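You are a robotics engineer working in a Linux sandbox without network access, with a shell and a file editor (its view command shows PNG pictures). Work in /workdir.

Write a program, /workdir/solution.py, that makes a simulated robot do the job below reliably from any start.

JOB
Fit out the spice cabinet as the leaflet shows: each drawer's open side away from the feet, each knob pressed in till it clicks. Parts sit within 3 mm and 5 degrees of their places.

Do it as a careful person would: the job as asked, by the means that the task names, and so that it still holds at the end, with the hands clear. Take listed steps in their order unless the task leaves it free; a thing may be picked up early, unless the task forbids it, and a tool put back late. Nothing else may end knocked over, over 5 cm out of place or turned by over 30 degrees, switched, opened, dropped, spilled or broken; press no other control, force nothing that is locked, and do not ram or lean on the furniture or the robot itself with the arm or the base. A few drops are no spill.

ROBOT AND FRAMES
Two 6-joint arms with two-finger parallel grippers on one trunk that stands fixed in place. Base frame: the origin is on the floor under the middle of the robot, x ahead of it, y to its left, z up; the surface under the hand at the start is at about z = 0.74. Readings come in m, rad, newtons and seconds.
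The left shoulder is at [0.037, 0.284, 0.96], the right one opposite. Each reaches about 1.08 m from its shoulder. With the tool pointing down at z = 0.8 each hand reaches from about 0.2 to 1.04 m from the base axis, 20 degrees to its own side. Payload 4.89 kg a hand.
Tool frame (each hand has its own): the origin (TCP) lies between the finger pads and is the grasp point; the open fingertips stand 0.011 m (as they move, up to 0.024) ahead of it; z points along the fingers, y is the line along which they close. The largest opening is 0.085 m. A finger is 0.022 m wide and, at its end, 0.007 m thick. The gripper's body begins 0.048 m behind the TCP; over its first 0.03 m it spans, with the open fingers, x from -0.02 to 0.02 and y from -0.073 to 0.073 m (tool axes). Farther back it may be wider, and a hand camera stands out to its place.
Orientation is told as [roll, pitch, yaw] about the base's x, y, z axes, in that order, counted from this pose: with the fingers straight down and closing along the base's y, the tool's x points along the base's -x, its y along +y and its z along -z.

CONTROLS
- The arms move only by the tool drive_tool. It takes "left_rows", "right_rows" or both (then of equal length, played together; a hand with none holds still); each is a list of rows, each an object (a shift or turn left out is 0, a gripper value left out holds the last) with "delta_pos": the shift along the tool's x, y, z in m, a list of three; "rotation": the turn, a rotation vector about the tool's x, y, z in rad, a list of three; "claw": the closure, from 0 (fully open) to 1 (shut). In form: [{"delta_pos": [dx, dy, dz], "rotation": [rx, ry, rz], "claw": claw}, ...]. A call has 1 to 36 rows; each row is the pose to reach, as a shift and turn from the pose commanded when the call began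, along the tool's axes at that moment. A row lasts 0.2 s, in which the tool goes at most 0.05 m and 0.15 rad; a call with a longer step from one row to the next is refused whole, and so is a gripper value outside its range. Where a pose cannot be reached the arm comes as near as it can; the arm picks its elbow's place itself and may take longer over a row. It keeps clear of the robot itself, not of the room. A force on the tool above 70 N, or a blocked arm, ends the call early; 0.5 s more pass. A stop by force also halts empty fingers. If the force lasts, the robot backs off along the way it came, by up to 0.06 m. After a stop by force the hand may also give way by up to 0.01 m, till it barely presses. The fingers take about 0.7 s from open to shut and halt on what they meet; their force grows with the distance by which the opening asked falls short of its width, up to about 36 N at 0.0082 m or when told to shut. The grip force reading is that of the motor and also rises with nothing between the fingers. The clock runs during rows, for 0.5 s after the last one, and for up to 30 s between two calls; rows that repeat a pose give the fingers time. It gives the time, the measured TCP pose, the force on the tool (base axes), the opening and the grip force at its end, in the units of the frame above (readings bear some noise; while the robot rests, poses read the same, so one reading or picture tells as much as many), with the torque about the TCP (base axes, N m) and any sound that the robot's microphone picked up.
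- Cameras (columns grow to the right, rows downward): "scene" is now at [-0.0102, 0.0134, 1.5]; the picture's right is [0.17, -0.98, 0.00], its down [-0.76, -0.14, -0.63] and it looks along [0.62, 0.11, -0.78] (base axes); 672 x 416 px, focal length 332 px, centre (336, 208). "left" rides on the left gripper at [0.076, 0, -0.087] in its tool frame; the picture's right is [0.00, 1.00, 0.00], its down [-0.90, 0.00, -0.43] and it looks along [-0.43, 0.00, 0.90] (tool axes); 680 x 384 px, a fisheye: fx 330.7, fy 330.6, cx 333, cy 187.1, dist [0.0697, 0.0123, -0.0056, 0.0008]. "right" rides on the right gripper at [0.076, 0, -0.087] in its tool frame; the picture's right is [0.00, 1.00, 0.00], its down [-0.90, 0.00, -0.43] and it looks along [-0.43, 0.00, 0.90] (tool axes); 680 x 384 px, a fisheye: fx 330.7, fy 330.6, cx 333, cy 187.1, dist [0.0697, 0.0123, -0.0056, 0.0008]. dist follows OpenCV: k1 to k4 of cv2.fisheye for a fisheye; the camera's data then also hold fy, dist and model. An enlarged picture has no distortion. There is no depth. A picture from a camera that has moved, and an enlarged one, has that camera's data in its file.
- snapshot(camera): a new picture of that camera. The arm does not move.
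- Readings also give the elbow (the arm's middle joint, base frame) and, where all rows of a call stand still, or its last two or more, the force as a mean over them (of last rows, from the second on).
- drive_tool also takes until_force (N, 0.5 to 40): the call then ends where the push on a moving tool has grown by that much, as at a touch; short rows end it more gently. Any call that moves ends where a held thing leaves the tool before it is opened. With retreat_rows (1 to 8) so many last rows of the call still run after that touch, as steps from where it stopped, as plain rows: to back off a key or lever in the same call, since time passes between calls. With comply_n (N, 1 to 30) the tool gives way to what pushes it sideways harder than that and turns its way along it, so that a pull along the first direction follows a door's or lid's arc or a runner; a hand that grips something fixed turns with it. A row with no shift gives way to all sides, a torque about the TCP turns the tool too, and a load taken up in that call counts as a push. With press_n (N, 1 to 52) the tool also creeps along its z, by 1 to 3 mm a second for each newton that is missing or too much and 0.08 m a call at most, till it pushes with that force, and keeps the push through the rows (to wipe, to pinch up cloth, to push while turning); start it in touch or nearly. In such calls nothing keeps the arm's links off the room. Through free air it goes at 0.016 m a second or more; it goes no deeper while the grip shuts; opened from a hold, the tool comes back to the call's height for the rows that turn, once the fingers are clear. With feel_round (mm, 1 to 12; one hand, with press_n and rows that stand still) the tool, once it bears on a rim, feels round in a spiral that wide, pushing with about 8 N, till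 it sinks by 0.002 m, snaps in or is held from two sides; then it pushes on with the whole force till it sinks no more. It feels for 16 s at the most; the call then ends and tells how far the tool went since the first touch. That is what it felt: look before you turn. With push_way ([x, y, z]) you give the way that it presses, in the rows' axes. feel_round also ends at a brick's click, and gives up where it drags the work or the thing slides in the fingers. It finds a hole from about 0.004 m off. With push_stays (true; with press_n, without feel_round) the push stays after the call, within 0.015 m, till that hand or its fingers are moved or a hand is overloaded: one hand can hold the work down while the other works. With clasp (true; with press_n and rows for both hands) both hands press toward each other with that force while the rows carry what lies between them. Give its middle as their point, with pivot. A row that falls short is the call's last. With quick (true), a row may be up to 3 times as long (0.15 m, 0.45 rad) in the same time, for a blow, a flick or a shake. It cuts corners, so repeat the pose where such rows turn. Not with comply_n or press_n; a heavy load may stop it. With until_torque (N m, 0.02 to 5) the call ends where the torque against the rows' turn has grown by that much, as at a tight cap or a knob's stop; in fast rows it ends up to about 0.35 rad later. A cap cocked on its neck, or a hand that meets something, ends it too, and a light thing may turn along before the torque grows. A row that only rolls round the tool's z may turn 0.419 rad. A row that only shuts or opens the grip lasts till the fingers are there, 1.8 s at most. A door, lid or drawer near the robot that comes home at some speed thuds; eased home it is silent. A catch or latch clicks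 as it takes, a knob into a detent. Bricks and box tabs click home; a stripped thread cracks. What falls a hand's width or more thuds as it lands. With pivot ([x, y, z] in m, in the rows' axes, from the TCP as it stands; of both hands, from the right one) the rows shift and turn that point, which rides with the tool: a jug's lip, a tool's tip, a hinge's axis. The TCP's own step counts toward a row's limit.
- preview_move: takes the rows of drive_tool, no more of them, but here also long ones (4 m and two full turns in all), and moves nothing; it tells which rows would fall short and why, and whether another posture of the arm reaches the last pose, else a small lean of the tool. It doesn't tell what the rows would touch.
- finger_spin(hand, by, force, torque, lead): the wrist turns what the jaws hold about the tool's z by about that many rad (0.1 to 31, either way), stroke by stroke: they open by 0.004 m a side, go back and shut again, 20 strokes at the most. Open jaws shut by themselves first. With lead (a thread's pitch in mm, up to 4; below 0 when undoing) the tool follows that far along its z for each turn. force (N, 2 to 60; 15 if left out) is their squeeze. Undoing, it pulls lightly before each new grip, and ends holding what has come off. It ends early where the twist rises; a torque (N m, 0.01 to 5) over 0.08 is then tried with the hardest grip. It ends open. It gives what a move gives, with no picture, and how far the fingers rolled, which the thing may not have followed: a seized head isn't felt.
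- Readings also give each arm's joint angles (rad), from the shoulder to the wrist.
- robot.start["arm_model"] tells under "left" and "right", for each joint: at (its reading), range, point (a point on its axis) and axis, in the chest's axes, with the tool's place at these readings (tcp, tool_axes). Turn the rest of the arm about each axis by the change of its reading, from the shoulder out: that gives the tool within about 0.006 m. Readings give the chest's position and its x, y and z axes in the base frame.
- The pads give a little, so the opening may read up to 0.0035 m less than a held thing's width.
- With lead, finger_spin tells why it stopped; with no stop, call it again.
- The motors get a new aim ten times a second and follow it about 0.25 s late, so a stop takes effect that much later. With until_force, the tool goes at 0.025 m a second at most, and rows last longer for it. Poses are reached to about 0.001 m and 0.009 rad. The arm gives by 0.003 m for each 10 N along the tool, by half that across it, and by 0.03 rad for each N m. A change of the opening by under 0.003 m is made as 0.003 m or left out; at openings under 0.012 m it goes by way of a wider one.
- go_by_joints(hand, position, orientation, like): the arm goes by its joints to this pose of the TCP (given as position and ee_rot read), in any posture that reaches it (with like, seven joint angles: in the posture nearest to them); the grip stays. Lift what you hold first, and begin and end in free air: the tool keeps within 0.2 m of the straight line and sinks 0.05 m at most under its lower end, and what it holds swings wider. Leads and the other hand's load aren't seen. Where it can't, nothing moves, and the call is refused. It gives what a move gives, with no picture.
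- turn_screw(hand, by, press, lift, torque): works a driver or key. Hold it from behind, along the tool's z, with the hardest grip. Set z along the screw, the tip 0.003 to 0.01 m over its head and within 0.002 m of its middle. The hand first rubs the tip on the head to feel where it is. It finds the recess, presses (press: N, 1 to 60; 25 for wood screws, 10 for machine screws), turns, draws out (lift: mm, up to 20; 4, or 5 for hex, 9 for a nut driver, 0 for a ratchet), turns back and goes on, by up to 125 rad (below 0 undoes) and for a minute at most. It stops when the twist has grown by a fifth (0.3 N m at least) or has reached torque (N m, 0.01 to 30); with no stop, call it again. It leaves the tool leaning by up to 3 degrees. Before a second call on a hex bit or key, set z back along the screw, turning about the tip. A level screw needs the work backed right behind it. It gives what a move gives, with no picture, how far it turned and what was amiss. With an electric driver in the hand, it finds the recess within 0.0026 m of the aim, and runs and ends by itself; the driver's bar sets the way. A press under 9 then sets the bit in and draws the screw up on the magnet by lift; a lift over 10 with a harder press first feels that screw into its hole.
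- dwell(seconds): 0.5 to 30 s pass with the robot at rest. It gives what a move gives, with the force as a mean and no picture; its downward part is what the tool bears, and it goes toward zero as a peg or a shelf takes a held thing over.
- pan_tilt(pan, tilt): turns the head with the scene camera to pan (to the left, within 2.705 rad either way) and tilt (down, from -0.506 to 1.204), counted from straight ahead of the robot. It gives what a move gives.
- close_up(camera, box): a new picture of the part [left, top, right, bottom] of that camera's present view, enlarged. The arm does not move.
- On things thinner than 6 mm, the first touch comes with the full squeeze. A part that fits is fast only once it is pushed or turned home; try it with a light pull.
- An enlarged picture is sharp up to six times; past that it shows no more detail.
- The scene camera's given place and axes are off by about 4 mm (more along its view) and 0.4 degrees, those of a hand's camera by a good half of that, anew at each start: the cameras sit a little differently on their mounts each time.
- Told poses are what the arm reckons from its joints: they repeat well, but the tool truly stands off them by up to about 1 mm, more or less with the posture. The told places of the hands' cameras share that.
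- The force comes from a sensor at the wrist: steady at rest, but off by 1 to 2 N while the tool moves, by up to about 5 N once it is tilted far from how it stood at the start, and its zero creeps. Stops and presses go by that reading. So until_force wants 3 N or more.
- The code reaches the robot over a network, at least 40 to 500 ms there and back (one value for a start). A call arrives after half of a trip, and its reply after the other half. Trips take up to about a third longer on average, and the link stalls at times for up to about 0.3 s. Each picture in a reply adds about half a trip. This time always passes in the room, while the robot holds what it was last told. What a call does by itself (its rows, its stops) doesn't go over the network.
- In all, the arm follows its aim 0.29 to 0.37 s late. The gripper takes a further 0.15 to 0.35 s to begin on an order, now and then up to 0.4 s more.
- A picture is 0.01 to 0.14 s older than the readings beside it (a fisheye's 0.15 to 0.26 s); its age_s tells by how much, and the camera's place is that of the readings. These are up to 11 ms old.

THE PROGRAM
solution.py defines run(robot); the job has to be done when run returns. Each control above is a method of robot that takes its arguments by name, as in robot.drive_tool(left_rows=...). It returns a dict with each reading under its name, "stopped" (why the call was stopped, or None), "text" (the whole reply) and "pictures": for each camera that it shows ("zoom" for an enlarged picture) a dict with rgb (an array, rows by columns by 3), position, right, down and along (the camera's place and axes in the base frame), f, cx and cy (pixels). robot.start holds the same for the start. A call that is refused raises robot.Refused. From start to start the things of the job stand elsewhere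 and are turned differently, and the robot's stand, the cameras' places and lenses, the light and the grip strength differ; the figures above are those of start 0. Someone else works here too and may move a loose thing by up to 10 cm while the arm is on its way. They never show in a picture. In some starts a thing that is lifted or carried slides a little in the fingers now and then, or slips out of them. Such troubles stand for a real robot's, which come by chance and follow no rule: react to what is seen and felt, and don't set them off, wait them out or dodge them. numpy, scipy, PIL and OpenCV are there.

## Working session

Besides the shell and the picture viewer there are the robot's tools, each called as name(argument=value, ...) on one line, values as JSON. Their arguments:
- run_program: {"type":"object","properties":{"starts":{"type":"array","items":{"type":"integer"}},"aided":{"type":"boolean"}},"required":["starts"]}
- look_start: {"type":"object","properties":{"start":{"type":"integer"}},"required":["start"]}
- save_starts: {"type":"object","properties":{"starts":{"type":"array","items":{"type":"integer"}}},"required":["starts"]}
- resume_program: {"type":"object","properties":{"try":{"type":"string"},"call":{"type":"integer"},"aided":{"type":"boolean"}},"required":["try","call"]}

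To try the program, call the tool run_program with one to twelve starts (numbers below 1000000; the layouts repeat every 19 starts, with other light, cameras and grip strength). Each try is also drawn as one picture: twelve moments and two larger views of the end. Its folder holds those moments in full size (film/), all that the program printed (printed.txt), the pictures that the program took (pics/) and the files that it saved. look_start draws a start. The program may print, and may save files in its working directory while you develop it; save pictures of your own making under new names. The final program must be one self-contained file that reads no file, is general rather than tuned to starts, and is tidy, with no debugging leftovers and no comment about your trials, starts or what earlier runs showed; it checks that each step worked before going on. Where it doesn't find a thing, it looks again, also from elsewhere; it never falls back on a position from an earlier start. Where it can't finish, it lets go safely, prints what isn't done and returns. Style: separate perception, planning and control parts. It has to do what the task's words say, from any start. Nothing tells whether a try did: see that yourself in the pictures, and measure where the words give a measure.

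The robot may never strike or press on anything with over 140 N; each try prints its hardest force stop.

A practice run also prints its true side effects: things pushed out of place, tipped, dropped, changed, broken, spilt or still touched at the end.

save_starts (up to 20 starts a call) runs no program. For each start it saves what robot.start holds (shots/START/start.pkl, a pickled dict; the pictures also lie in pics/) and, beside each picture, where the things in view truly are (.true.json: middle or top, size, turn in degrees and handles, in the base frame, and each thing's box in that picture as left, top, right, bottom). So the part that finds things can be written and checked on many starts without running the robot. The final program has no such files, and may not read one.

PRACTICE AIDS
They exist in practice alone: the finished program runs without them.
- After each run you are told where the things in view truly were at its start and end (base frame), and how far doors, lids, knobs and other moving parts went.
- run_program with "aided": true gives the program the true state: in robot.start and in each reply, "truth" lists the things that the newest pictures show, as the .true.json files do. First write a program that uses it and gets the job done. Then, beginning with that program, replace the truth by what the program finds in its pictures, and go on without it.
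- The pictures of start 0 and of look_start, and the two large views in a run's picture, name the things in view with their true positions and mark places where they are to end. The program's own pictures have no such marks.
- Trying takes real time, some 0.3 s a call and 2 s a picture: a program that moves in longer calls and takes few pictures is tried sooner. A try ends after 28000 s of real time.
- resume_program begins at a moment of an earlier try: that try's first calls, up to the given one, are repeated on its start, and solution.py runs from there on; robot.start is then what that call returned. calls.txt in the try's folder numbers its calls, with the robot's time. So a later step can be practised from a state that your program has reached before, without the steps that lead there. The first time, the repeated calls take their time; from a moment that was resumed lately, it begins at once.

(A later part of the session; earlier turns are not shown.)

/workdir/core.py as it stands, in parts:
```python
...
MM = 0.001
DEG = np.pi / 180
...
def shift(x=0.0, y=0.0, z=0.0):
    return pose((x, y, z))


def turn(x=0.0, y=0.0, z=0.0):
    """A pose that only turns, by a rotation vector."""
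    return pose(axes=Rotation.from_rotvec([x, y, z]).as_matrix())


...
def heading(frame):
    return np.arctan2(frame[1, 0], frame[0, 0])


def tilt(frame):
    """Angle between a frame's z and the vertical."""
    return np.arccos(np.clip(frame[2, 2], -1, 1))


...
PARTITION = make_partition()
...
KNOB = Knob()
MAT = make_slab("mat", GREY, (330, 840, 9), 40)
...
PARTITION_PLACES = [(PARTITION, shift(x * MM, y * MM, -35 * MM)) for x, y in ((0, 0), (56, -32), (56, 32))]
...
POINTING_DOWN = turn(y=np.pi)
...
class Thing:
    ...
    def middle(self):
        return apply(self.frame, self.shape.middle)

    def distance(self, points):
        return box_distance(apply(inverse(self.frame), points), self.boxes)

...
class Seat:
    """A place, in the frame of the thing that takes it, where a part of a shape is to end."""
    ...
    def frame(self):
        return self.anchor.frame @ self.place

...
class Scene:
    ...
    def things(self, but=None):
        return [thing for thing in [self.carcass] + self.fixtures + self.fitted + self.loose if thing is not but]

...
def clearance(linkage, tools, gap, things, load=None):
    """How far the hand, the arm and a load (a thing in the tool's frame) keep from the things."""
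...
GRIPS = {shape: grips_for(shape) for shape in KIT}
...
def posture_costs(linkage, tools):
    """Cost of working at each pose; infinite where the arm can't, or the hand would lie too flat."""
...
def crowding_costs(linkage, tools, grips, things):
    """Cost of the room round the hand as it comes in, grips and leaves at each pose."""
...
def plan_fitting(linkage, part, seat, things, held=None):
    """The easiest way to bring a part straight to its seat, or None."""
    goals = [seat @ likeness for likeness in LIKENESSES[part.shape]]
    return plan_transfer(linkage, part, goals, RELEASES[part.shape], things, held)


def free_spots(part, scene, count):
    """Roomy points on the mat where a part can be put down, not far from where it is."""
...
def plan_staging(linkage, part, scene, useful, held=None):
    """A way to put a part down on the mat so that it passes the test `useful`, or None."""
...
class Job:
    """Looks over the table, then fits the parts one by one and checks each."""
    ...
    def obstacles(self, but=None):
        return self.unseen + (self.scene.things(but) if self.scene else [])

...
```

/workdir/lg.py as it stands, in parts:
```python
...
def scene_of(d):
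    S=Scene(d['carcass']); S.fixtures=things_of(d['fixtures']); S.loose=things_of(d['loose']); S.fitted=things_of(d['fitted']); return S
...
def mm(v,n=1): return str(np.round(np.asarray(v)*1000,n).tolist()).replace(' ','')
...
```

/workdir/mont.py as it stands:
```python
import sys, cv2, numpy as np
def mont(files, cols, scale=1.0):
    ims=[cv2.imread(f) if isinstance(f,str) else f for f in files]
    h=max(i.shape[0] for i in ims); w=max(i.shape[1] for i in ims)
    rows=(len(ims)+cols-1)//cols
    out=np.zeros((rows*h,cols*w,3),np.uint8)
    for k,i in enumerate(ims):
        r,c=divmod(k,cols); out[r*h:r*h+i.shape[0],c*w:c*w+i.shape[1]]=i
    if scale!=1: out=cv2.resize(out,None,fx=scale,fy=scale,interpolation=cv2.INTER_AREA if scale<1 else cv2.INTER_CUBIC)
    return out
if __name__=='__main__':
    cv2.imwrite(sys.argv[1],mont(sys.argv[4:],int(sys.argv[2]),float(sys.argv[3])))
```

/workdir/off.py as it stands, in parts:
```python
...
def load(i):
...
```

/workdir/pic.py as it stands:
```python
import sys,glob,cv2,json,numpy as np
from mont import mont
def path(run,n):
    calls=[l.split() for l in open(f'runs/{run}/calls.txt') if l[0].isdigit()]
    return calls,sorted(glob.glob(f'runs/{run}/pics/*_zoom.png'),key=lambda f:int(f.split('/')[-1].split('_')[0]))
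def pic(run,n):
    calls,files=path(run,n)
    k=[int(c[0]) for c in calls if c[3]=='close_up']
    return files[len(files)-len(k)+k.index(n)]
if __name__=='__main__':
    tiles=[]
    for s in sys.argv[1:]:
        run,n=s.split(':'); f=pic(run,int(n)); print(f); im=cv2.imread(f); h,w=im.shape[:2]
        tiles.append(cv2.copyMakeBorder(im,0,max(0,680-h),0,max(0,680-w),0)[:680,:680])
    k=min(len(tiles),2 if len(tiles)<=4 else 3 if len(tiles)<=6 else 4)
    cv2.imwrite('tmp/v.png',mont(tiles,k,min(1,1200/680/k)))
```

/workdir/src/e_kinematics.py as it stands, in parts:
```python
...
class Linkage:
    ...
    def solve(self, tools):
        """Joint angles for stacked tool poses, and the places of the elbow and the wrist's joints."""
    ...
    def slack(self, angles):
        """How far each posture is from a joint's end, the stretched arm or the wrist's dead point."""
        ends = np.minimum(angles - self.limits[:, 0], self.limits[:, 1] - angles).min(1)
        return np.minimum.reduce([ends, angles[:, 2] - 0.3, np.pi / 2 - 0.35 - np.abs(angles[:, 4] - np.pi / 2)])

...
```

```bash
cd /workdir && grep -n "^def \|^class \|^[A-Z_]* = " src/a_geometry.py src/b_models.py src/c_perception.py | cut -d: -f3- | cut -c1-150; sed -n '/^def fit(/,/^def support/p;/^def rested/,/^def colour_search/p' src/c_perception.py
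```

```text
MM = 0.001
DEG = np.pi / 180
UP = np.array([0.0, 0.0, 1.0])
HANDS = ("left", "right")
def pose(position=(0, 0, 0), axes=None):
def shift(x=0.0, y=0.0, z=0.0):
def turn(x=0.0, y=0.0, z=0.0):
def inverse(frame):
def apply(frame, points):
def unit(vectors):
def rotation_vector(axes):
def nudged(frame, step, about=None):
def difference(first, second):
def heading(frame):
def tilt(frame):
def swing(start, end):
def frame_along(position, z_axis):
def box(x, y, z):
def box_corners(corners):
def box_distance(points, boxes):
def sight_blocked(eye, points, boxes):
TABLE_HEIGHT = 0.74
MAT_THICKNESS = 9 * MM
CARCASS_DEPTH = 76 * MM
GROOVE_PLACES = (-32, 0, 32)
def box_edges(corners, bevel, faces="xXyYzZ"):
def top_outline(corners_xy, height, bevel):
def notched(start, end, notches, width, depth):
def ring(radius, height, count, outward=1):
class Shape:
class Knob(Shape):
def make_carcass():
def make_shelf(name, toward_cornice, toward_feet):
def make_partition():
def make_drawer(name, width):
def make_slab(name, colour, size, spacing):
CARCASS = make_carcass()
LOWER_SHELF = make_shelf("one-groove shelf", (0,), ())
UPPER_SHELF = make_shelf("three-groove shelf", (-32, 32), (0,))
PARTITION = make_partition()
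SMALL_DRAWER = make_drawer("small drawer", 56.8)
MEDIUM_DRAWER = make_drawer("medium drawer", 88.8)
LONG_DRAWER = make_drawer("long drawer", 184.8)
KNOB = Knob()
MAT = make_slab("mat", GREY, (330, 840, 9), 40)
RACK = make_slab("rack", WOOD, (22, 265, 10), 10)
LEAFLET = make_slab("leaflet", WHITE, (297, 420, 3), 25)
LEAFLET_ON_STAND = shift(z=5.5 * MM) @ turn(y=-61 * DEG) @ shift(148.5 * MM)
SHELVES = (LOWER_SHELF, UPPER_SHELF)
BOARDS = SHELVES + (PARTITION,)
DRAWERS = (SMALL_DRAWER, MEDIUM_DRAWER, LONG_DRAWER)
KIT = {LOWER_SHELF: 1, UPPER_SHELF: 1, PARTITION: 3, LONG_DRAWER: 1, MEDIUM_DRAWER: 2, SMALL_DRAWER: 3, KNOB: 6}
USUAL = {shape: turn(y=93 * DEG) if shape is KNOB else np.eye(4) for shape in KIT}
RESTS = {shape: [np.eye(4), turn(x=np.pi / 2), turn(x=-np.pi / 2), turn(y=np.pi / 2), turn(y=-np.pi / 2), turn(x=np.pi)]
HOLDERS = {shape: Shape("holder", [(box(*spans(side), (-35, -24)), WOOD) for side in (-1, 1)], [], 20)
SHELF_PLACES = [(LOWER_SHELF, shift(-28 * MM, 0, -35 * MM)), (UPPER_SHELF, shift(28 * MM, 0, -35 * MM))]
PARTITION_PLACES = [(PARTITION, shift(x * MM, y * MM, -35 * MM)) for x, y in ((0, 0), (56, -32), (56, 32))]
DRAWER_PLACES = [(shape, shift(x * MM, y * MM, 9 * MM)) for shape, x, y in (
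FULL_OPENING = 0.085
POINTING_DOWN = turn(y=np.pi)
CAMERA_ON_TOOL = pose((0.076, 0, -0.087), np.array([(0, 1, 0), (-0.9028, 0, -0.43), (-0.43, 0, 0.9028)]).T)
def fingertip(gap):
def finger_boxes(gap):
def hand_spheres(gap):
RANDOM = np.random.default_rng(0)
class Thing:
def chroma(rgb):
class Mount:
class View:
class EdgeProbe:
def robust_step(jacobian, offsets, scatter, spread, away, cutoff):
def snap(shape, frame, views, spread, basis, things):
def spreads(position, angle):
def fit(shape, frame, views, spread, things=(), axes=np.eye(3)):
def support(shape, frame, views, things=()):
def calibrate(views, carcass, carcass_spread, mount_spread):
def learn_grey(view, carcass):
def colour_merits(view, shape, near, things):
def colour_scores(shape, frames, views, merits):
def rested(shape, frames, low, high):
def guesses(shape, view, pixel, heights, count, attitude=None):
def same_pose(shape, first, second, tolerance):
def colour_search(shape, frames, views, things, heights, spread, keep=3):
def fit(shape, frame, views, spread, things=(), axes=np.eye(3)):
    """Pose near the given one, within a spread along some axes, at which the shape's edges meet those seen."""
    start, about, basis = frame, apply(frame, shape.middle), np.kron(np.eye(2), axes)
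    frame = snap(shape, frame, views, spread, basis, things)
    for reach in np.array([2.0, 1.4, 1.0, 0.7, 0.7]) * MM:
        centre = apply(frame, shape.middle)
        rows = []
        for view in views:
            probe = EdgeProbe(view, shape, frame, reach, things)
            offsets, found = probe.peaks()
            scatter = 0.04 * MM + 0.25 * probe.pixel + 0.5 * probe.blur
            rows.append(np.c_[probe.jacobian(centre), offsets, scatter][found])
        rows = np.concatenate(rows)
        away = np.r_[centre - about, rotation_vector(frame @ inverse(start))]
        step = robust_step(rows[:, :6] @ basis, rows[:, 6], rows[:, 7], spread, away @ basis, reach / 4 + rows[:, 7])
        frame = nudged(frame, basis @ step, centre)
    return frame


def support(shape, frame, views, things=()):
def rested(shape, frames, low, high):
    """The poses moved up or down, as little as may be, till the shape's foot is between two heights."""
    foot = apply(frames, shape.corners)[..., 2].min(1)
    frames = frames.copy()
    frames[:, 2, 3] += np.clip(foot, low, high) - foot
    return frames


def guesses(shape, view, pixel, heights, count, attitude=None):
    """Random poses at which the main block covers a pixel, turned any way or about the vertical only."""
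    frames = np.tile(np.eye(4), (count, 1, 1))
    if attitude is None:
        frames[:, :3, :3] = Rotation.from_quat(RANDOM.normal(size=(count, 4))).as_matrix()
    else:
        spins = Rotation.from_rotvec(np.outer(RANDOM.uniform(-np.pi, np.pi, count), UP))
        frames[:, :3, :3] = spins.as_matrix() @ attitude[:3, :3]
    foot = RANDOM.uniform(*heights, count)
    frames = rested(shape, frames, foot, foot)
    low, high = shape.boxes[0]
    anchors = apply(frames, ((low + high) / 2 + RANDOM.uniform(-0.25, 0.25, (count, 3)) * (high - low))[:, None])[:, 0]
    frames[:, :3, 3] += view.on_level(pixel, anchors[:, 2:]) - anchors
    return frames


def same_pose(shape, first, second, tolerance):
    """Whether two poses put the shape's main block in the same room, however it is turned over."""
    corners = box_corners(shape.boxes[0]) if shape is not KNOB else np.outer([-8 * MM, 22 * MM], UP)
    corners = np.r_[corners, [shape.middle]]
    gaps = np.linalg.norm(apply(first, corners)[:, None] - apply(second, corners), axis=-1)
    return gaps.min(1).max() < tolerance


def colour_search(shape, frames, views, things, heights, spread, keep=3):
```

```bash
cd /workdir && export OMP_NUM_THREADS=1; cat t_pl.py | head -40; cat > st.py <<'E'
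from lg import *
class FakeRobot:
    Refused=RuntimeError
def job_of(run,n):
    d=pickle.load(open(f'runs/{run}/state{n}.pkl','rb'))
    st=dict(d['start']); st['pictures']={c:dict(p,rgb=np.zeros(p['rgb'],np.uint8)) for c,p in st['pictures'].items()}
    r=FakeRobot(); r.start=st; J=Job(r); J.unseen=[]; J.scene=scene_of(d['scene'])
    for h,a in J.arms.items(): a.offset=d['arms'][h][0]
    return J
def td(t): return '%s %s tilt%.0f yaw%.0f'%(t.shape.name,mm(t.middle,0),tilt(t.frame)/DEG,heading(t.frame)/DEG)
def tr(p,t): return 'None' if t is None else 'c%.1f w%.0f pick%.0f place%.0f rel%.0f goal%s'%(t.cost,t.width*1000,180-tilt(p.frame@t.grip)/DEG,180-tilt(t.goal@t.grip)/DEG,t.release*1000,mm(t.goal[:3,3],0))
E
cat > t1.py <<'E'
from st import *
J=job_of('018_start5',410)
for t in J.scene.things(): print(td(t))
p=[t for t in J.scene.loose if t.shape is PARTITION][0]
seat=Seat(PARTITION,J.scene.carcass,PARTITION_PLACES[2][1])
for h,a in J.arms.items():
    print(h,tr(p,plan_fitting(a.linkage,p,seat.frame,J.obstacles(p))))
    for lean in range(-60,61,15):
        for spin in (0,180):
            tool=seat.frame@shift(z=0.02+0.044)@turn(y=lean*DEG)@turn(z=spin*DEG)@POINTING_DOWN@shift(z=-0.012)
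            print(lean,spin,np.round(posture_costs(a.linkage,tool[None]),2),np.round(a.linkage.slack(a.linkage.solve(tool[None])[0]),2),mm(clearance(a.linkage,tool[None],0.017,J.obstacles(p))),end=' | ')
        print()
E
python3 t1.py; cat src/e_kinematics.py
```

```text
from lg import *
import core
L=log('016_start8'); S=scene_of(L[2]['scene']); st=pickle.load(open('shots/8/start.pkl','rb')); K={h:Linkage(h,st) for h in HANDS}
C=S.carcass; rng=np.random.default_rng(int(sys.argv[1]))
def plan(part,seat,but):
    ps=[p for p in (plan_fitting(K[h],part,seat,S.things(but)) for h in HANDS) if p]
    return min(ps,key=lambda p:p.cost,default=None)
allp=SHELF_PLACES+PARTITION_PLACES+DRAWER_PLACES
loose=list(S.loose)
for idx in eval(sys.argv[2]):
    shape,place=allp[idx]; S.fitted=[Thing(s,C.frame@p) for s,p in allp[:idx]]
    S.loose=[t for t in loose if t.shape is KNOB]
    for k,rest in enumerate(RESTS[LONG_DRAWER]):
        if k in (0,2) or shape in BOARDS and k>3: continue
        spot=apply(C.frame,(rng.uniform(0.02,0.08),rng.uniform(0.22,0.3),-CARCASS_DEPTH))
        f=rested(shape,(pose(spot)@turn(z=rng.uniform(-3,3))@rest@pose(-shape.middle))[None],spot[2],spot[2])[0]
        part=Thing(shape,f); S.loose.append(part); t0=time.process_time(); seat=C.frame@place
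        d=lambda t,p:'c%.1f w%.0f pick%.0f place%.0f rel%.0f'%(t.cost,t.width*1000,180-tilt(p.frame@t.grip)/DEG,180-tilt(t.goal@t.grip)/DEG,t.release*1000)
        p=plan(part,seat,part)
        if p: r='direct '+d(p,part)
        else:
            r='NONE'
            for h in HANDS:
                p=plan_staging(K[h],part,S,lambda laid:plan(laid,seat,part) is not None)
                if p: laid=Thing(shape,p.goal); r='stage '+d(p,part)+' up%s'%np.round(p.goal[2,:3]).astype(int).tolist()+' then '+d(plan(laid,seat,part),laid); break
        print(shape.name,idx,'rest',k,r,'%.0fs'%(time.process_time()-t0),flush=True); S.loose.remove(part)
carcass [477.0,-2.0,792.0] tilt0 yaw1
mat [470.0,-0.0,744.0] tilt0 yaw0
leaflet [792.0,-25.0,873.0] tilt61 yaw-1
rack [359.0,-270.0,754.0] tilt0 yaw-0
holder [524.0,-276.0,754.0] tilt0 yaw0
holder [446.0,-205.0,754.0] tilt0 yaw-177
holder [443.0,-275.0,754.0] tilt0 yaw-0
holder [585.0,-274.0,754.0] tilt0 yaw-180
holder [447.0,-345.0,754.0] tilt0 yaw1
one-groove shelf [449.0,-2.0,790.0] tilt0 yaw1
three-groove shelf [504.0,-0.0,790.0] tilt0 yaw1
partition [476.0,-1.0,790.0] tilt0 yaw1
partition [532.0,-33.0,790.0] tilt0 yaw1
long drawer [374.0,264.0,788.0] tilt2 yaw0
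medium drawer [475.0,210.0,789.0] tilt0 yaw-180
medium drawer [474.0,340.0,787.0] tilt0 yaw-180
small drawer [575.0,276.0,788.0] tilt0 yaw0
small drawer [574.0,368.0,786.0] tilt0 yaw0
small drawer [666.0,70.0,779.0] tilt0 yaw-4
knob [389.0,-330.0,760.0] tilt93 yaw-176
knob [403.0,-237.0,760.0] tilt96 yaw-83
knob [487.0,-158.0,761.0] tilt93 yaw67
knob [338.0,-450.0,749.0] tilt80 yaw-103
knob [441.0,-148.0,760.0] tilt93 yaw-29
partition [590.0,179.0,777.0] tilt90 yaw13
left None
-60 0 [2.26] [0.21] [-6.4] | -60 180 [2.26] [0.21] [-6.3] | 
-45 0 [1.29] [0.27] [17.8] | -45 180 [1.29] [0.27] [17.8] | 
-30 0 [0.5] [0.33] [23.4] | -30 180 [0.5] [0.33] [23.4] | 
-15 0 [0.11] [0.4] [21.8] | -15 180 [0.11] [0.4] [21.8] | 
0 0 [0.] [0.45] [21.1] | 0 180 [0.] [0.39] [21.1] | 
15 0 [0.11] [0.5] [21.7] | 15 180 [0.17] [0.33] [21.7] | 
30 0 [0.43] [0.54] [23.3] | 30 180 [0.78] [0.26] [23.3] | 
45 0 [0.96] [0.56] [24.5] | 45 180 [1.64] [0.18] [24.5] | 
60 0 [1.71] [0.58] [15.3] | 60 180 [2.74] [0.09] [-0.3] | 
right None
-60 0 [2.61] [0.13] [-6.4] | -60 180 [2.61] [0.13] [-4.2] | 
-45 0 [1.65] [0.18] [21.2] | -45 180 [1.65] [0.18] [21.2] | 
-30 0 [0.86] [0.24] [23.4] | -30 180 [0.86] [0.24] [23.4] | 
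-15 0 [0.28] [0.31] [21.8] | -15 180 [0.28] [0.31] [21.8] | 
0 0 [0.] [0.36] [21.1] | 0 180 [0.] [0.36] [21.1] | 
15 0 [0.11] [0.41] [21.7] | 15 180 [0.11] [0.39] [21.7] | 
30 0 [0.43] [0.45] [23.3] | 30 180 [0.58] [0.31] [23.3] | 
45 0 [0.96] [0.48] [24.5] | 45 180 [1.47] [0.22] [24.5] | 
60 0 [1.71] [0.38] [15.3] | 60 180 [2.62] [0.12] [-0.3] | 


# ======================================================================================
# Planning
# ======================================================================================

class Linkage:
    """Inverse kinematics of one arm, with the elbow up; the right arm mirrors the left."""

    ROOT = np.array([0.06, 0.42, 0.0])
    UPPER_ARM, FOREARM, SIDESTEP, WRIST, HAND = 0.425, 0.392, 0.134, 0.1, 0.242
    CLEAR_OF_ITSELF = np.array([(-np.pi, -0.4, 0), (0.92, np.pi, 2.62)])[..., None]

    def __init__(self, hand, start):
        self.mirror = np.diag([1.0, 1.0 if hand == "left" else -1.0, 1.0, 1.0])
        self.chest = pose(start["chest position"], np.array(start["chest axes"]).T)
        self.limits = np.delete(np.array(start["arm_model"][hand]["range"]), 2, axis=0)
        self.limits[:3] = np.clip(self.limits[:3], *self.CLEAR_OF_ITSELF)

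    def solve(self, tools):
        """Joint angles for stacked tool poses, and the places of the elbow and the wrist's joints."""
        local = self.mirror @ inverse(self.chest) @ tools
        across, along = local[:, :3, 0], local[:, :3, 2]
        centre = local[:, :3, 3] - self.HAND * along - self.ROOT
        bearing = np.arctan2(centre[:, 1], centre[:, 0]) + np.arcsin(
            self.SIDESTEP / np.maximum(np.hypot(centre[:, 0], centre[:, 1]), self.SIDESTEP))
        ahead = np.c_[np.cos(bearing), np.sin(bearing), 0 * bearing]
        outward = np.cross(UP, ahead)
        link = unit(np.cross(along, outward))
        wrist = centre - self.WRIST * link
        far, high = (wrist * ahead).sum(1), wrist[:, 2]
        bend = np.arccos(np.clip((far ** 2 + high ** 2 - self.UPPER_ARM ** 2 - self.FOREARM ** 2)
                                 / (2 * self.UPPER_ARM * self.FOREARM), -1, 1))
        lean = np.arctan2(far, high) - np.arctan2(self.FOREARM * np.sin(bend),
                                                  self.UPPER_ARM + self.FOREARM * np.cos(bend))
        angles = np.c_[-bearing, lean, bend, lean + bend + np.arctan2(link[:, 2], (link * ahead).sum(1)),
                       np.arccos(np.clip(-(along * outward).sum(1), -1, 1)),
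                       np.arctan2((np.cross(link, across) * along).sum(1), -(link * across).sum(1))]
        elbow = self.UPPER_ARM * (ahead * np.sin(lean)[:, None] + UP * np.cos(lean)[:, None])
        joints = np.stack([elbow, wrist + self.SIDESTEP * outward, wrist, centre], axis=1)
        return angles, apply(self.chest @ self.mirror, joints + self.ROOT)

    def slack(self, angles):
        """How far each posture is from a joint's end, the stretched arm or the wrist's dead point."""
        ends = np.minimum(angles - self.limits[:, 0], self.limits[:, 1] - angles).min(1)
        return np.minimum.reduce([ends, angles[:, 2] - 0.3, np.pi / 2 - 0.35 - np.abs(angles[:, 4] - np.pi / 2)])

    def line(self, start, goal, stride=0.04, swing_stride=0.13):
        """Poses after `start` on a straight line to `goal`, with the wrist rolling within its range."""
        first, last = self.solve(np.array([start, goal]))[0][:, 5]
        lean = swing(start[:3, 2], goal[:3, 2]) if start[:3, 2] @ goal[:3, 2] < 1 - 1e-12 else np.zeros(3)
        count = max(1, int(np.ceil(difference(start, goal)[0] / stride)))
        while True:
            shares = np.arange(1, count + 1)[:, None] / count
            tools = np.tile(start, (count, 1, 1))
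            tools[:, :3, 3] += shares * (goal[:3, 3] - start[:3, 3])
            tools[:, :3, :3] = Rotation.from_rotvec(shares * lean).as_matrix() @ start[:3, :3]
            surplus = self.solve(tools)[0][:, 5:] - (first + shares * (last - first))
            tools[:, :3, :3] = tools[:, :3, :3] @ Rotation.from_rotvec(surplus * self.mirror[1, 1] * UP).as_matrix()
            axes = Rotation.from_matrix(np.r_[[start], tools][:, :3, :3])
            longest = (axes[1:] * axes[:-1].inv()).magnitude().max()
            if longest <= swing_stride or count > 200:
                return tools
            count = int(count * longest / swing_stride) + 1
```

```bash
cd /workdir && export OMP_NUM_THREADS=1; for s in 6 9 7 4 12; do echo "== $s"; awk '/ATTEMPT knob/{f=1} f' runs/018_start$s/trace.txt | grep "DRAG\|MISHAP\| take \|SEARCH\|pressed" | awk '{$1=$1};1' | cut -c1-105 | awk '{k=$2 $3 substr($4,1,3); if (k==p && $2=="DRAG") {n++; next} if (n) print "   +" n " more"; n=0; p=k; print}' | grep -v "pressed -\?0\.\|pressed -1" | head -40; done
```

```text
== 6
[579] take right c2.4 w21 pick36(cam+0.5) place60 rel1.5
[620] MISHAP in attempt the knob is not where it was seen
[656] MISHAP in attempt the knob is not where it was seen
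[670] take right c1.5 w21 pick29(cam+0.5) place45 rel1.5
[705] take right c3.2 w28 pick13(cam+0.2) place13 rel0.0
[712] MISHAP in take the fingers did not get hold of the knob
[726] take right c3.2 w21 pick15(cam-0.3) place60 rel1.5
[764] take right c4.1 w24 pick4(cam-0.1) place3 rel0.0
[784] take left c1.8 w21 pick46(cam+0.7) place30 rel3.0
[823] DRAG knob [439.0,-169.0,760.0] tilt94.1 b0.83 ~peg knob e[0.1,0.4,-0.4] tilt93 dyaw159.8
[839] take right c1.2 w21 pick11(cam+0.2) place12 rel0.0
[857] take left c3.2 w21 pick49(cam-0.8) place45 rel3.0
[897] DRAG knob [439.0,-170.0,760.0] tilt93.2 b0.76 ~peg knob e[0.0,-0.8,-0.2] tilt93 dyaw160.2
   +2 more
[948] DRAG knob [440.0,-170.0,758.0] tilt76.2 b0.83 ~peg knob e[-0.4,-0.2,-0.1] tilt76 dyaw27.0
   +4 more
[1030] DRAG knob [439.0,-170.0,758.0] tilt75.9 b0.86 ~peg knob e[-0.6,-0.1,-0.2] tilt76 dyaw26.5
   +11 more
[1235] DRAG knob [425.0,-172.0,757.0] tilt76.4 b0.82 ~peg knob e[0.4,0.8,-0.9] tilt76 dyaw166.0
[1252] take right c2.1 w21 pick15(cam-0.3) place60 rel1.5
== 9
[682] take right c1.8 w21 pick46(cam+0.7) place30 rel3.0
[733] DRAG knob [337.0,81.0,759.0] tilt93.8 b0.90 ~peg knob e[0.7,0.5,-0.7] tilt93 dyaw170.4
[750] DRAG knob [342.0,186.0,760.0] tilt93.6 b0.82 ~peg knob e[-0.0,1.2,0.2] tilt93 dyaw9.0
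   +1 more
[786] take right c3.2 w30 pick5(cam-0.0) place3 rel0.0
[801] take right c2.9 w21 pick49(cam-0.8) place45 rel3.0
[844] take right c3.7 w30 pick16(cam+0.3) place16 rel0.0
[861] take left c3.5 w21 pick34(cam-0.6) place60 rel3.0
[907] take left c5.9 w30 pick5(cam-0.0) place3 rel0.0
[925] take left c4.9 w21 pick34(cam+0.6) place60 rel3.0
[1031] DRAG knob [342.0,197.0,759.0] tilt94.3 b0.79 ~peg knob e[-0.9,2.0,-0.6] tilt93 dyaw0.6
[1048] DRAG knob [338.0,209.0,756.0] tilt74.5 b0.71 ~peg knob e[-2.5,0.5,-2.0] tilt76 dyaw-169.9
[1065] DRAG knob [349.0,102.0,765.0] tilt178.6 b0.75 ~peg knob e[1.4,0.3,1.0] tilt180 dyaw-102.5
[1084] take right c5.4 w24 pick6(cam+0.0) place18 rel0.0
[1102] take left c1.5 w21 pick30(cam+0.5) place45 rel1.5
[1136] DRAG knob [339.0,211.0,756.0] tilt76.7 b0.80 ~peg knob e[-0.6,0.5,-1.6] tilt76 dyaw-166.6
   +1 more
[1175] DRAG knob [348.0,169.0,762.0] tilt178.2 b0.64 ~peg knob e[0.4,2.2,-1.7] tilt180 dyaw-42.6
   +2 more
[1234] DRAG knob [338.0,162.0,763.0] tilt155.1 b0.85 ~peg knob e[-0.0,0.9,-1.2] tilt153 dyaw138.0
[1253] DRAG knob [340.0,143.0,759.0] tilt74.6 b0.88 ~peg knob e[0.9,-0.1,1.0] tilt75 dyaw14.5
   +1 more
[1289] DRAG knob [338.0,169.0,763.0] tilt178.7 b0.67 ~peg knob e[-0.5,0.8,-1.3] tilt180 dyaw11.6
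   +1 more
[1328] MISHAP in attempt the knob is not where it was seen
[1342] DRAG knob [350.0,91.0,764.0] tilt179.3 b0.85 ~peg knob e[0.8,0.7,-0.2] tilt180 dyaw-120.8
   +4 more
[1439] DRAG knob [349.0,65.0,758.0] tilt74.7 b0.85 ~peg knob e[1.2,0.5,-0.2] tilt76 dyaw177.3
   +3 more
[1508] DRAG knob [337.0,113.0,758.0] tilt74.7 b0.94 ~peg knob e[0.9,1.0,0.3] tilt76 dyaw-2.4
[1524] take right c1.6 w21 pick14(cam-0.2) place15 rel0.0
== 7
[551] take right c1.6 w21 pick31(cam+0.5) place45 rel1.5
[701] take right c4.5 w21 pick33(cam-0.6) place60 rel3.0
[743] take right c2.8 w21 pick49(cam+0.8) place45 rel3.0
[778] take right c2.1 w21 pick16(cam+0.1) place15 rel2.0
[797] take left c4.2 w21 pick34(cam-0.6) place60 rel3.0
[833] take right c3.0 w28 pick4(cam-0.0) place3 rel0.0
[841] MISHAP in take the fingers did not get hold of the knob
[855] take right c1.5 w21 pick31(cam-0.5) place45 rel1.5
[893] DRAG knob [484.0,-137.0,761.0] tilt93.7 b0.87 ~peg knob e[0.4,-1.0,0.5] tilt93 dyaw0.5
   +3 more
[959] take right c4.7 w24 pick6(cam+0.0) place18 rel0.0
[977] take left c3.4 w21 pick34(cam+0.6) place60 rel3.0
== 4
[862] take right c3.4 w21 pick49(cam+0.8) place44 rel3.0
[913] take right c0.9 w21 pick11(cam+0.2) place12 rel0.0
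[931] take left c5.1 w21 pick35(cam-0.6) place60 rel3.0
[971] take right c2.8 w21 pick34(cam+0.6) place59 rel3.0
[1007] take right c2.8 w21 pick49(cam+0.8) place44 rel3.0
[1176] DRAG knob [444.0,-319.0,749.0] tilt74.6 b0.78
[1197] MISHAP in attempt the knob is not where it was seen
[1217] MISHAP in attempt the knob is not where it was seen
[1231] take right c1.4 w21 pick2(cam+0.0) place0 rel2.0
[1252] MISHAP in attempt the knob is not where it was seen
[1267] take right c0.7 w21 pick3(cam-0.1) place3 rel0.0
[1286] take left c3.8 w21 pick34(cam+0.6) place60 rel3.0
[1392] pressed 1.3
[1396] pressed 1.2
[1407] take right c0.8 w21 pick2(cam+0.0) place0 rel2.0
[1428] take right c0.4 w21 pick1(cam+0.0) place0 rel2.0
[1444] take right c1.0 w21 pick0(cam+0.0) place0 rel2.0
[1464] DRAG knob [679.0,-278.0,763.0] tilt178.9 b0.64
[1480] take right c1.4 w21 pick31(cam-0.5) place44 rel1.5
[1512] pressed 1.1
[1516] pressed 1.0
== 12
[949] take right c1.2 w21 pick4(cam-0.1) place3 rel0.0
[967] take right c3.3 w21 pick49(cam+0.8) place45 rel3.0
[1003] take left c0.1 w21 pick11(cam+0.2) place12 rel0.0
[1019] take left c4.2 w21 pick34(cam-0.6) place60 rel3.0
[1055] take right c1.3 w21 pick11(cam+0.2) place12 rel0.0
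[1075] take left c4.3 w21 pick34(cam-0.6) place60 rel3.0
[1138] take right c3.8 w30 pick3(cam+0.0) place3 rel0.0
[1154] take right c0.6 w21 pick3(cam+0.1) place3 rel0.0
[1176] take left c3.4 w21 pick34(cam-0.6) place60 rel3.0
[1214] take left c2.8 w21 pick49(cam+0.8) place45 rel3.0
[1241] SEARCH
[1262] take right c2.5 w21 pick44(cam-0.7) place30 rel3.0
```

```bash
cd /workdir && export OMP_NUM_THREADS=1; sed -n '/^class Knob/,/^def make_carcass/p;/^def fingertip/,$p' src/b_models.py; grep -n "^RESTS" -A6 src/b_models.py; grep "ATTEMPT knob" runs/018_start6/trace.txt | cut -d' ' -f1 | tr '\n' ' '; grep "ATTEMPT knob" runs/018_start9/trace.txt | cut -d' ' -f1 | tr '\n' ' '; python3 pic.py 018_start6:823 018_start6:948 018_start9:733 018_start9:750 018_start9:1175 018_start7:893 >/dev/null
```

```text
class Knob(Shape):
    """A turned knob; its origin is under the collar and z runs from the peg to the head."""

    PROFILE = np.array([(0, -8), (2, -8), (2.9, -7), (2.9, 0), (7.5, 0), (7.5, 2), (4.9, 5.2),
                        (5.5, 8.2), (10.5, 11.4), (10.5, 19.1), (9.1, 20.2), (5.2, 21.6),
                        (0, 22.1)]) * MM
    GRIP_HEIGHT = 15.3 * MM

    def __init__(self):
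        super().__init__("knob", [(box((-10, 10), (-10, 10), (0, 22)), WHITE),
                                  (box((-3, 3), (-3, 3), (-8, 0)), WOOD)], [], 4)
        self.cores = np.array([box((-7.4, 7.4), (-7.4, 7.4), (11.4, 19.1)), box((-5.6, 5.6), (-5.6, 5.6), (0, 2))])
        steps = np.diff(self.PROFILE, axis=0)
        self.slopes = unit(steps[:, ::-1] * [1, -1])
        self.corners = np.concatenate([self._circle(*vertex, 12) for vertex in self.PROFILE[[1, 4, 8, 9, 11]]])
        rows = []
        for start, step, slope in zip(self.PROFILE, steps, self.slopes):
            bands = int(np.ceil(np.linalg.norm(step) / (3 * MM)))
            for radius, height in start + step * (np.arange(bands)[:, None] + 0.5) / bands:
                count = max(4, int(radius / (0.8 * MM)))
                area = 2 * np.pi * radius * np.linalg.norm(step) / (bands * count)
                rows += [(*point, *normal, area, WHITE if height >= 0 else WOOD) for point, normal
                         in zip(self._circle(radius, height, count), self._circle(*slope, count))]
        rows = np.array(rows)
        self.points, self.normals = rows[:, :3], rows[:, 3:6]
        self.areas, self.colours = rows[:, 6], rows[:, 7].astype(int)

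    @staticmethod
    def _circle(radius, height, count, start=0.0):
        angles = start + np.arange(count) * 2 * np.pi / count
        return np.c_[radius * np.cos(angles), radius * np.sin(angles), np.full(count, height)]

    def hides(self, eye, points):
        heights = self.PROFILE[1:, 1] + np.arange(len(self.PROFILE) - 1) * 1e-9
        marched = points[..., None, :] + (unit(eye - points)[..., None, :]
                                          * np.arange(1, 26, 2)[:, None] * MM)
        allowed = np.interp(marched[..., 2], heights, self.PROFILE[1:, 0], left=0, right=0)
        return (np.hypot(marched[..., 0], marched[..., 1]) < allowed - 0.05 * MM).any(-1)

    def outline(self, eye):
        bearing, distance = np.arctan2(eye[1], eye[0]), np.hypot(eye[0], eye[1])
        points, directions = [], []
        for start, end, (outward, upward) in zip(self.PROFILE, self.PROFILE[1:], self.slopes):
            count = int(np.linalg.norm(end - start) / (0.7 * MM))
            cosine = (start[0] - upward * (eye[2] - start[1]) / max(outward, 1e-6)) / distance
            if abs(cosine) < 1 and count:
                for angle in bearing + np.array([-1, 1]) * np.arccos(cosine):
                    low, high = self._circle(*start, 1, angle), self._circle(*end, 1, angle)
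                    points.append(low + (high - low) * (np.arange(count)[:, None] + 1) / (count + 1))
                    directions.append(np.repeat(unit(high - low), count, axis=0))
        for vertex, before, after in zip(self.PROFILE[1:-1], self.slopes, self.slopes[1:]):
            if before[0] * after[1] - before[1] * after[0] > 0:
                count = int(vertex[0] / (0.2 * MM))
                circle = self._circle(*vertex, count)
                facing = [(self._circle(*slope, count) * (eye - circle)).sum(1) > 0
                          for slope in (before, after)]
                rim = circle[facing[0] != facing[1]]
                points.append(rim)
                directions.append(unit(np.cross(UP, rim)))
        points, directions = np.concatenate(points), np.concatenate(directions)
        seen = ~self.hides(eye, points)
        return points[seen], directions[seen], np.zeros(seen.sum())


def make_carcass():
def fingertip(gap):
    """How far the fingertips stand ahead of the TCP; the fingers swing forward as they shut."""
    return min(0.024, np.sqrt(0.0571 ** 2 - (0.0376 - (FULL_OPENING - gap) / 2) ** 2) - 0.032)


def finger_boxes(gap):
    """Boxes round the pads, fingers and knuckles, in the tool's frame."""
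    inner, tip = gap / 2 / MM, fingertip(gap) / MM
    return np.array([box((-wide, wide), (side * (inner + near), side * (inner + far)), (tip - back, tip - front))
                     for side in (-1, 1) for wide, near, far, front, back in (
                         (11.5, 0, 7, 0, 38), (11.5, 0, 14, 5, 45), (20, -2, 33, 40, 62), (20, -20, 50, 58, 110))])


def hand_spheres(gap):
    """Spheres that cover the hand, in the tool's frame: x, y, z, radius, and 1 on the pads."""
    inner, tip = gap / 2 / MM, fingertip(gap) / MM
    spheres = []
    for side in (-1, 1):
        spheres += [(x, side * (inner + y), tip, 0, 1) for x in (-10.5, -5, 0, 5, 10.5) for y in (0, 6.5)]
        spheres += [(x, side * (inner + 3.3), tip - z, 3.3, 1) for x in (-8.3, 0, 8.3) for z in (3.3, 10, 18, 26, 34)]
        spheres += [(x, side * (inner + 9.5), tip - z, 4.2, 1) for x in (-7.5, 0, 7.5) for z in (10, 18, 27, 36)]
        knuckle = np.array([inner + 25, tip - 50])
        elbow = np.array([55 + 0.25 * inner, -67 - 0.62 * inner])
        joint, root = np.array([inner + 8, tip - 46]), np.array([13, -77])
        for share in (0, 0.33, 0.67, 1):
            y, z = knuckle + share * (elbow - knuckle)
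            spheres += [(x, side * y, z, 8.5, 0) for x in (-7, 7)]
        for share in (0, 0.3, 0.6):
            y, z = joint + share * (root - joint)
            spheres += [(x, side * y, z, 7, 0) for x in (-13.5, 0, 13.5)]
        spheres += [(0, side * 12, -69, 21, 0), (0, side * 26, -84, 20, 0)]
        spheres += [(x, side * 9, z, 13, 0) for x, z in ((-49, -89), (-49, -107), (76, -95), (84, -91), (86, -102))]
    spheres += [(0, 0, z, 41, 0) for z in (-118, -145, -172, -200)] + [(50, 0, -115, 12, 0), (65, 0, -108, 12, 0)]
    return np.array(spheres) * [MM, MM, MM, MM, 1]
265:RESTS = {shape: [np.eye(4), turn(x=np.pi / 2), turn(x=-np.pi / 2), turn(y=np.pi / 2), turn(y=-np.pi / 2), turn(x=np.pi)]
266-         for shape in KIT}
267:RESTS[PARTITION] = [turn(x=np.pi / 2), turn(y=np.pi / 2), np.eye(4)]
268:RESTS[KNOB] = [USUAL[KNOB], np.eye(4), turn(y=np.pi)]
269-
270-# The blocks on the mat that keep a board standing, in that board's frame.
271-HOLDERS = {shape: Shape("holder", [(box(*spans(side), (-35, -24)), WOOD) for side in (-1, 1)], [], 20)
272-           for shape, spans in ((LOWER_SHELF, lambda side: ((-13, 13), (side * 65, side * 76))),
273-                                (UPPER_SHELF, lambda side: ((-13, 13), (side * 65, side * 76))),
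274-                                (PARTITION, lambda side: ((side * 10, side * 22), (-11, 11))))}
[575] [610] [647] [666] [700] [722] [759] [777] [819] [835] [851] [892] [909] [926] [944] [960] [976] [992] [1009] [1026] [1042] [1058] [1074] [1091] [1108] [1125] [1141] [1159] [1176] [1195] [1213] [1230] [1248] [676] [729] [745] [762] [782] [797] [839] [857] [902] [921] [1026] [1044] [1060] [1080] [1095] [1132] [1148] [1166] [1187] [1209] [1229] [1247] [1266] [1284] [1301] [1320] [1338] [1354] [1370] [1394] [1412] [1434] [1454] [1470] [1486] [1504] [1520] 
```

View /workdir/tmp/v.png

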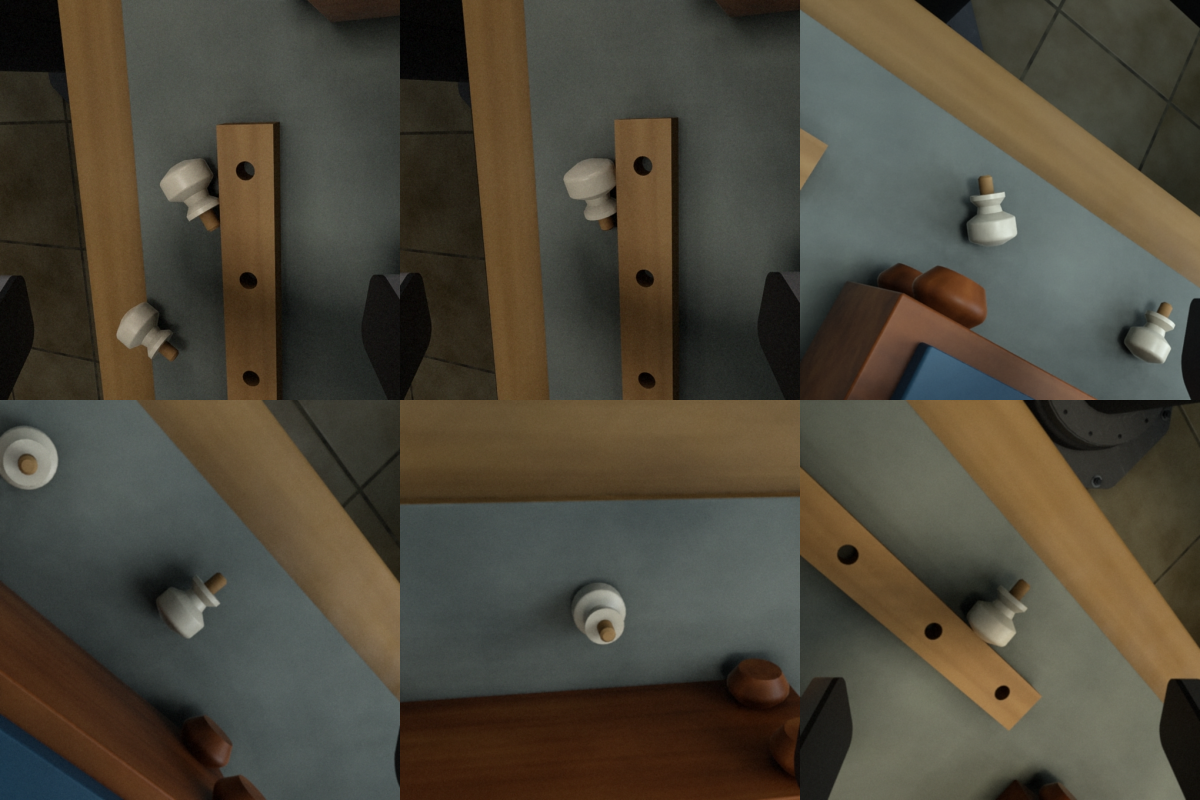

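```bash
cd /workdir && export OMP_NUM_THREADS=1; cat > t2.py <<'E'
from st import *
for run,n,at in (('018_start6',892,(439,-170)),('018_start6',976,(439,-170)),('018_start9',729,(337,81)),('018_start9',745,(342,186)),('018_start9',1187,(348,169)),('018_start9',1454,(349,65)),('018_start7',0,(484,-137))):
    if not n: n=[int(l[1:l.index(']')]) for l in open(f'runs/{run}/trace.txt') if 'ATTEMPT' in l and int(l[1:l.index(']')])<915][-1]
    J=job_of(run,n); p=min(J.scene.loose,key=lambda t:np.linalg.norm(t.middle[:2]-np.array(at)*MM))
    print(run,n,td(p),'| carcass',mm(J.scene.carcass.frame[:3,3],0),[td(t) for t in J.scene.things(p) if t.distance(p.middle)<0.03 and t.shape is not MAT], mm([t.distance(p.middle) for t in J.scene.things(p) if t.distance(p.middle)<0.03]))
    for h,a in J.arms.items():
        out=[]
        for g in GRIPS[KNOB]:
            tools=p.frame@g.frames; pc=posture_costs(a.linkage,tools); ok=np.isfinite(pc)
            sl=a.linkage.slack(a.linkage.solve(tools[ok])[0])
            cr=crowding_costs(a.linkage,tools[ok],g,J.obstacles(p)); cr0=crowding_costs(a.linkage,tools[ok],g,[])
            out.append('w%.0f %d/%d/%d/%d'%(g.width*1000,ok.sum(),(sl>0.04).sum(),np.isfinite(cr0).sum(),np.isfinite(cr).sum()))
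        t0=time.process_time(); s=plan_staging(a.linkage,p,J.scene,lambda l:True)
        print('  ',h,out,tr(p,s),'%.1fs'%(time.process_time()-t0))
    print('   spots',[mm(s,0) for s in free_spots(p,J.scene,3)])
E
python3 t2.py
```

```text
018_start6 892 knob [439.0,-169.0,760.0] tilt94 yaw-58 | carcass [580.0,1.0,825.0] ['rack [459.0,-270.0,754.0] tilt0 yaw1'] [11.1,8.1]
   left ['w21 336/176/87/0', 'w24 96/67/57/0', 'w28 96/60/54/0', 'w30 108/64/54/0', 'w30 108/60/54/0'] None 0.5s
   right ['w21 336/284/121/0', 'w24 96/96/78/0', 'w28 96/84/63/0', 'w30 108/78/60/0', 'w30 108/54/42/0'] None 0.5s
   spots ['[489.0,200.0,749.0]', '[569.0,201.0,749.0]', '[529.0,260.0,749.0]']
018_start6 976 knob [440.0,-170.0,758.0] tilt75 yaw104 | carcass [580.0,1.0,825.0] ['rack [459.0,-270.0,754.0] tilt0 yaw1'] [8.9,7.3]
   left ['w21 378/229/126/0', 'w24 108/69/45/0', 'w28 96/54/40/0', 'w30 96/48/39/0', 'w30 108/60/38/0'] None 0.5s
   right ['w21 378/336/164/0', 'w24 108/108/78/0', 'w28 96/84/58/0', 'w30 96/72/50/0', 'w30 108/60/38/0'] None 0.5s
   spots ['[489.0,200.0,749.0]', '[569.0,201.0,749.0]', '[529.0,260.0,749.0]']
018_start9 729 knob [335.0,80.0,764.0] tilt89 yaw40 | carcass [481.0,150.0,825.0] [] [15.3]
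   left ['w21 354/229/141/0', 'w24 108/84/36/2', 'w28 108/72/21/3', 'w30 108/62/33/3', 'w30 108/66/36/0'] c3.7 w30 pick15 place16 rel0 goal[386.0,344.0,760.0] 0.1s
   right ['w21 354/171/102/0', 'w24 108/66/27/2', 'w28 108/60/21/3', 'w30 108/60/42/6', 'w30 108/60/42/0'] c5.0 w30 pick15 place16 rel0 goal[463.0,349.0,760.0] 0.4s
   spots ['[390.0,349.0,749.0]', '[470.0,349.0,749.0]', '[430.0,409.0,749.0]']
018_start9 745 knob [342.0,186.0,759.0] tilt92 yaw175 | carcass [481.0,150.0,825.0] [] [9.9]
   left ['w21 348/197/59/0', 'w24 108/54/39/0', 'w28 108/78/42/0', 'w30 108/78/42/0', 'w30 108/60/6/0'] None 0.6s
   right ['w21 348/137/70/0', 'w24 108/48/39/0', 'w28 108/27/24/0', 'w30 108/30/21/0', 'w30 108/48/12/0'] None 0.6s
   spots ['[390.0,349.0,749.0]', '[470.0,349.0,749.0]', '[430.0,409.0,749.0]']
018_start9 1187 knob [348.0,168.0,751.0] tilt7 yaw-3 | carcass [481.0,150.0,825.0] [] [2.4]
   left ['w21 582/384/286/12', 'w24 96/56/0/0', 'w28 72/42/0/0', 'w30 0/0/0/0', 'w30 0/0/0/0'] c1.0 w21 pick7 place0 rel0 goal[470.0,349.0,757.0] 0.4s
   right ['w21 582/282/252/14', 'w24 96/42/0/0', 'w28 72/30/0/0', 'w30 0/0/0/0', 'w30 0/0/0/0'] None 0.6s
   spots ['[390.0,349.0,749.0]', '[470.0,349.0,749.0]', '[430.0,409.0,749.0]']
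018_start9 1454 knob [343.0,87.0,765.0] tilt178 yaw-86 | carcass [481.0,150.0,825.0] [] [16.5]
   left ['w21 618/422/198/0', 'w24 96/54/42/0', 'w28 84/42/40/0', 'w30 0/0/0/0', 'w30 0/0/0/0'] None 0.6s
   right ['w21 618/349/251/14', 'w24 96/54/36/0', 'w28 84/52/36/0', 'w30 0/0/0/0', 'w30 0/0/0/0'] None 0.7s
   spots ['[390.0,349.0,749.0]', '[470.0,349.0,749.0]', '[430.0,409.0,749.0]']
018_start7 906 knob [483.0,-135.0,761.0] tilt93 yaw-176 | carcass [630.0,49.0,825.0] ['rack [509.0,-219.0,754.0] tilt0 yaw0'] [12.0,14.9]
   left ['w21 336/212/149/0', 'w24 96/78/60/0', 'w28 96/54/48/0', 'w30 108/84/71/0', 'w30 108/96/78/0'] None 0.5s
   right ['w21 336/303/151/0', 'w24 96/93/69/0', 'w28 96/96/72/0', 'w30 108/108/93/0', 'w30 108/108/96/0'] None 0.5s
   spots ['[540.0,250.0,749.0]', '[620.0,250.0,749.0]', '[580.0,310.0,749.0]']
```

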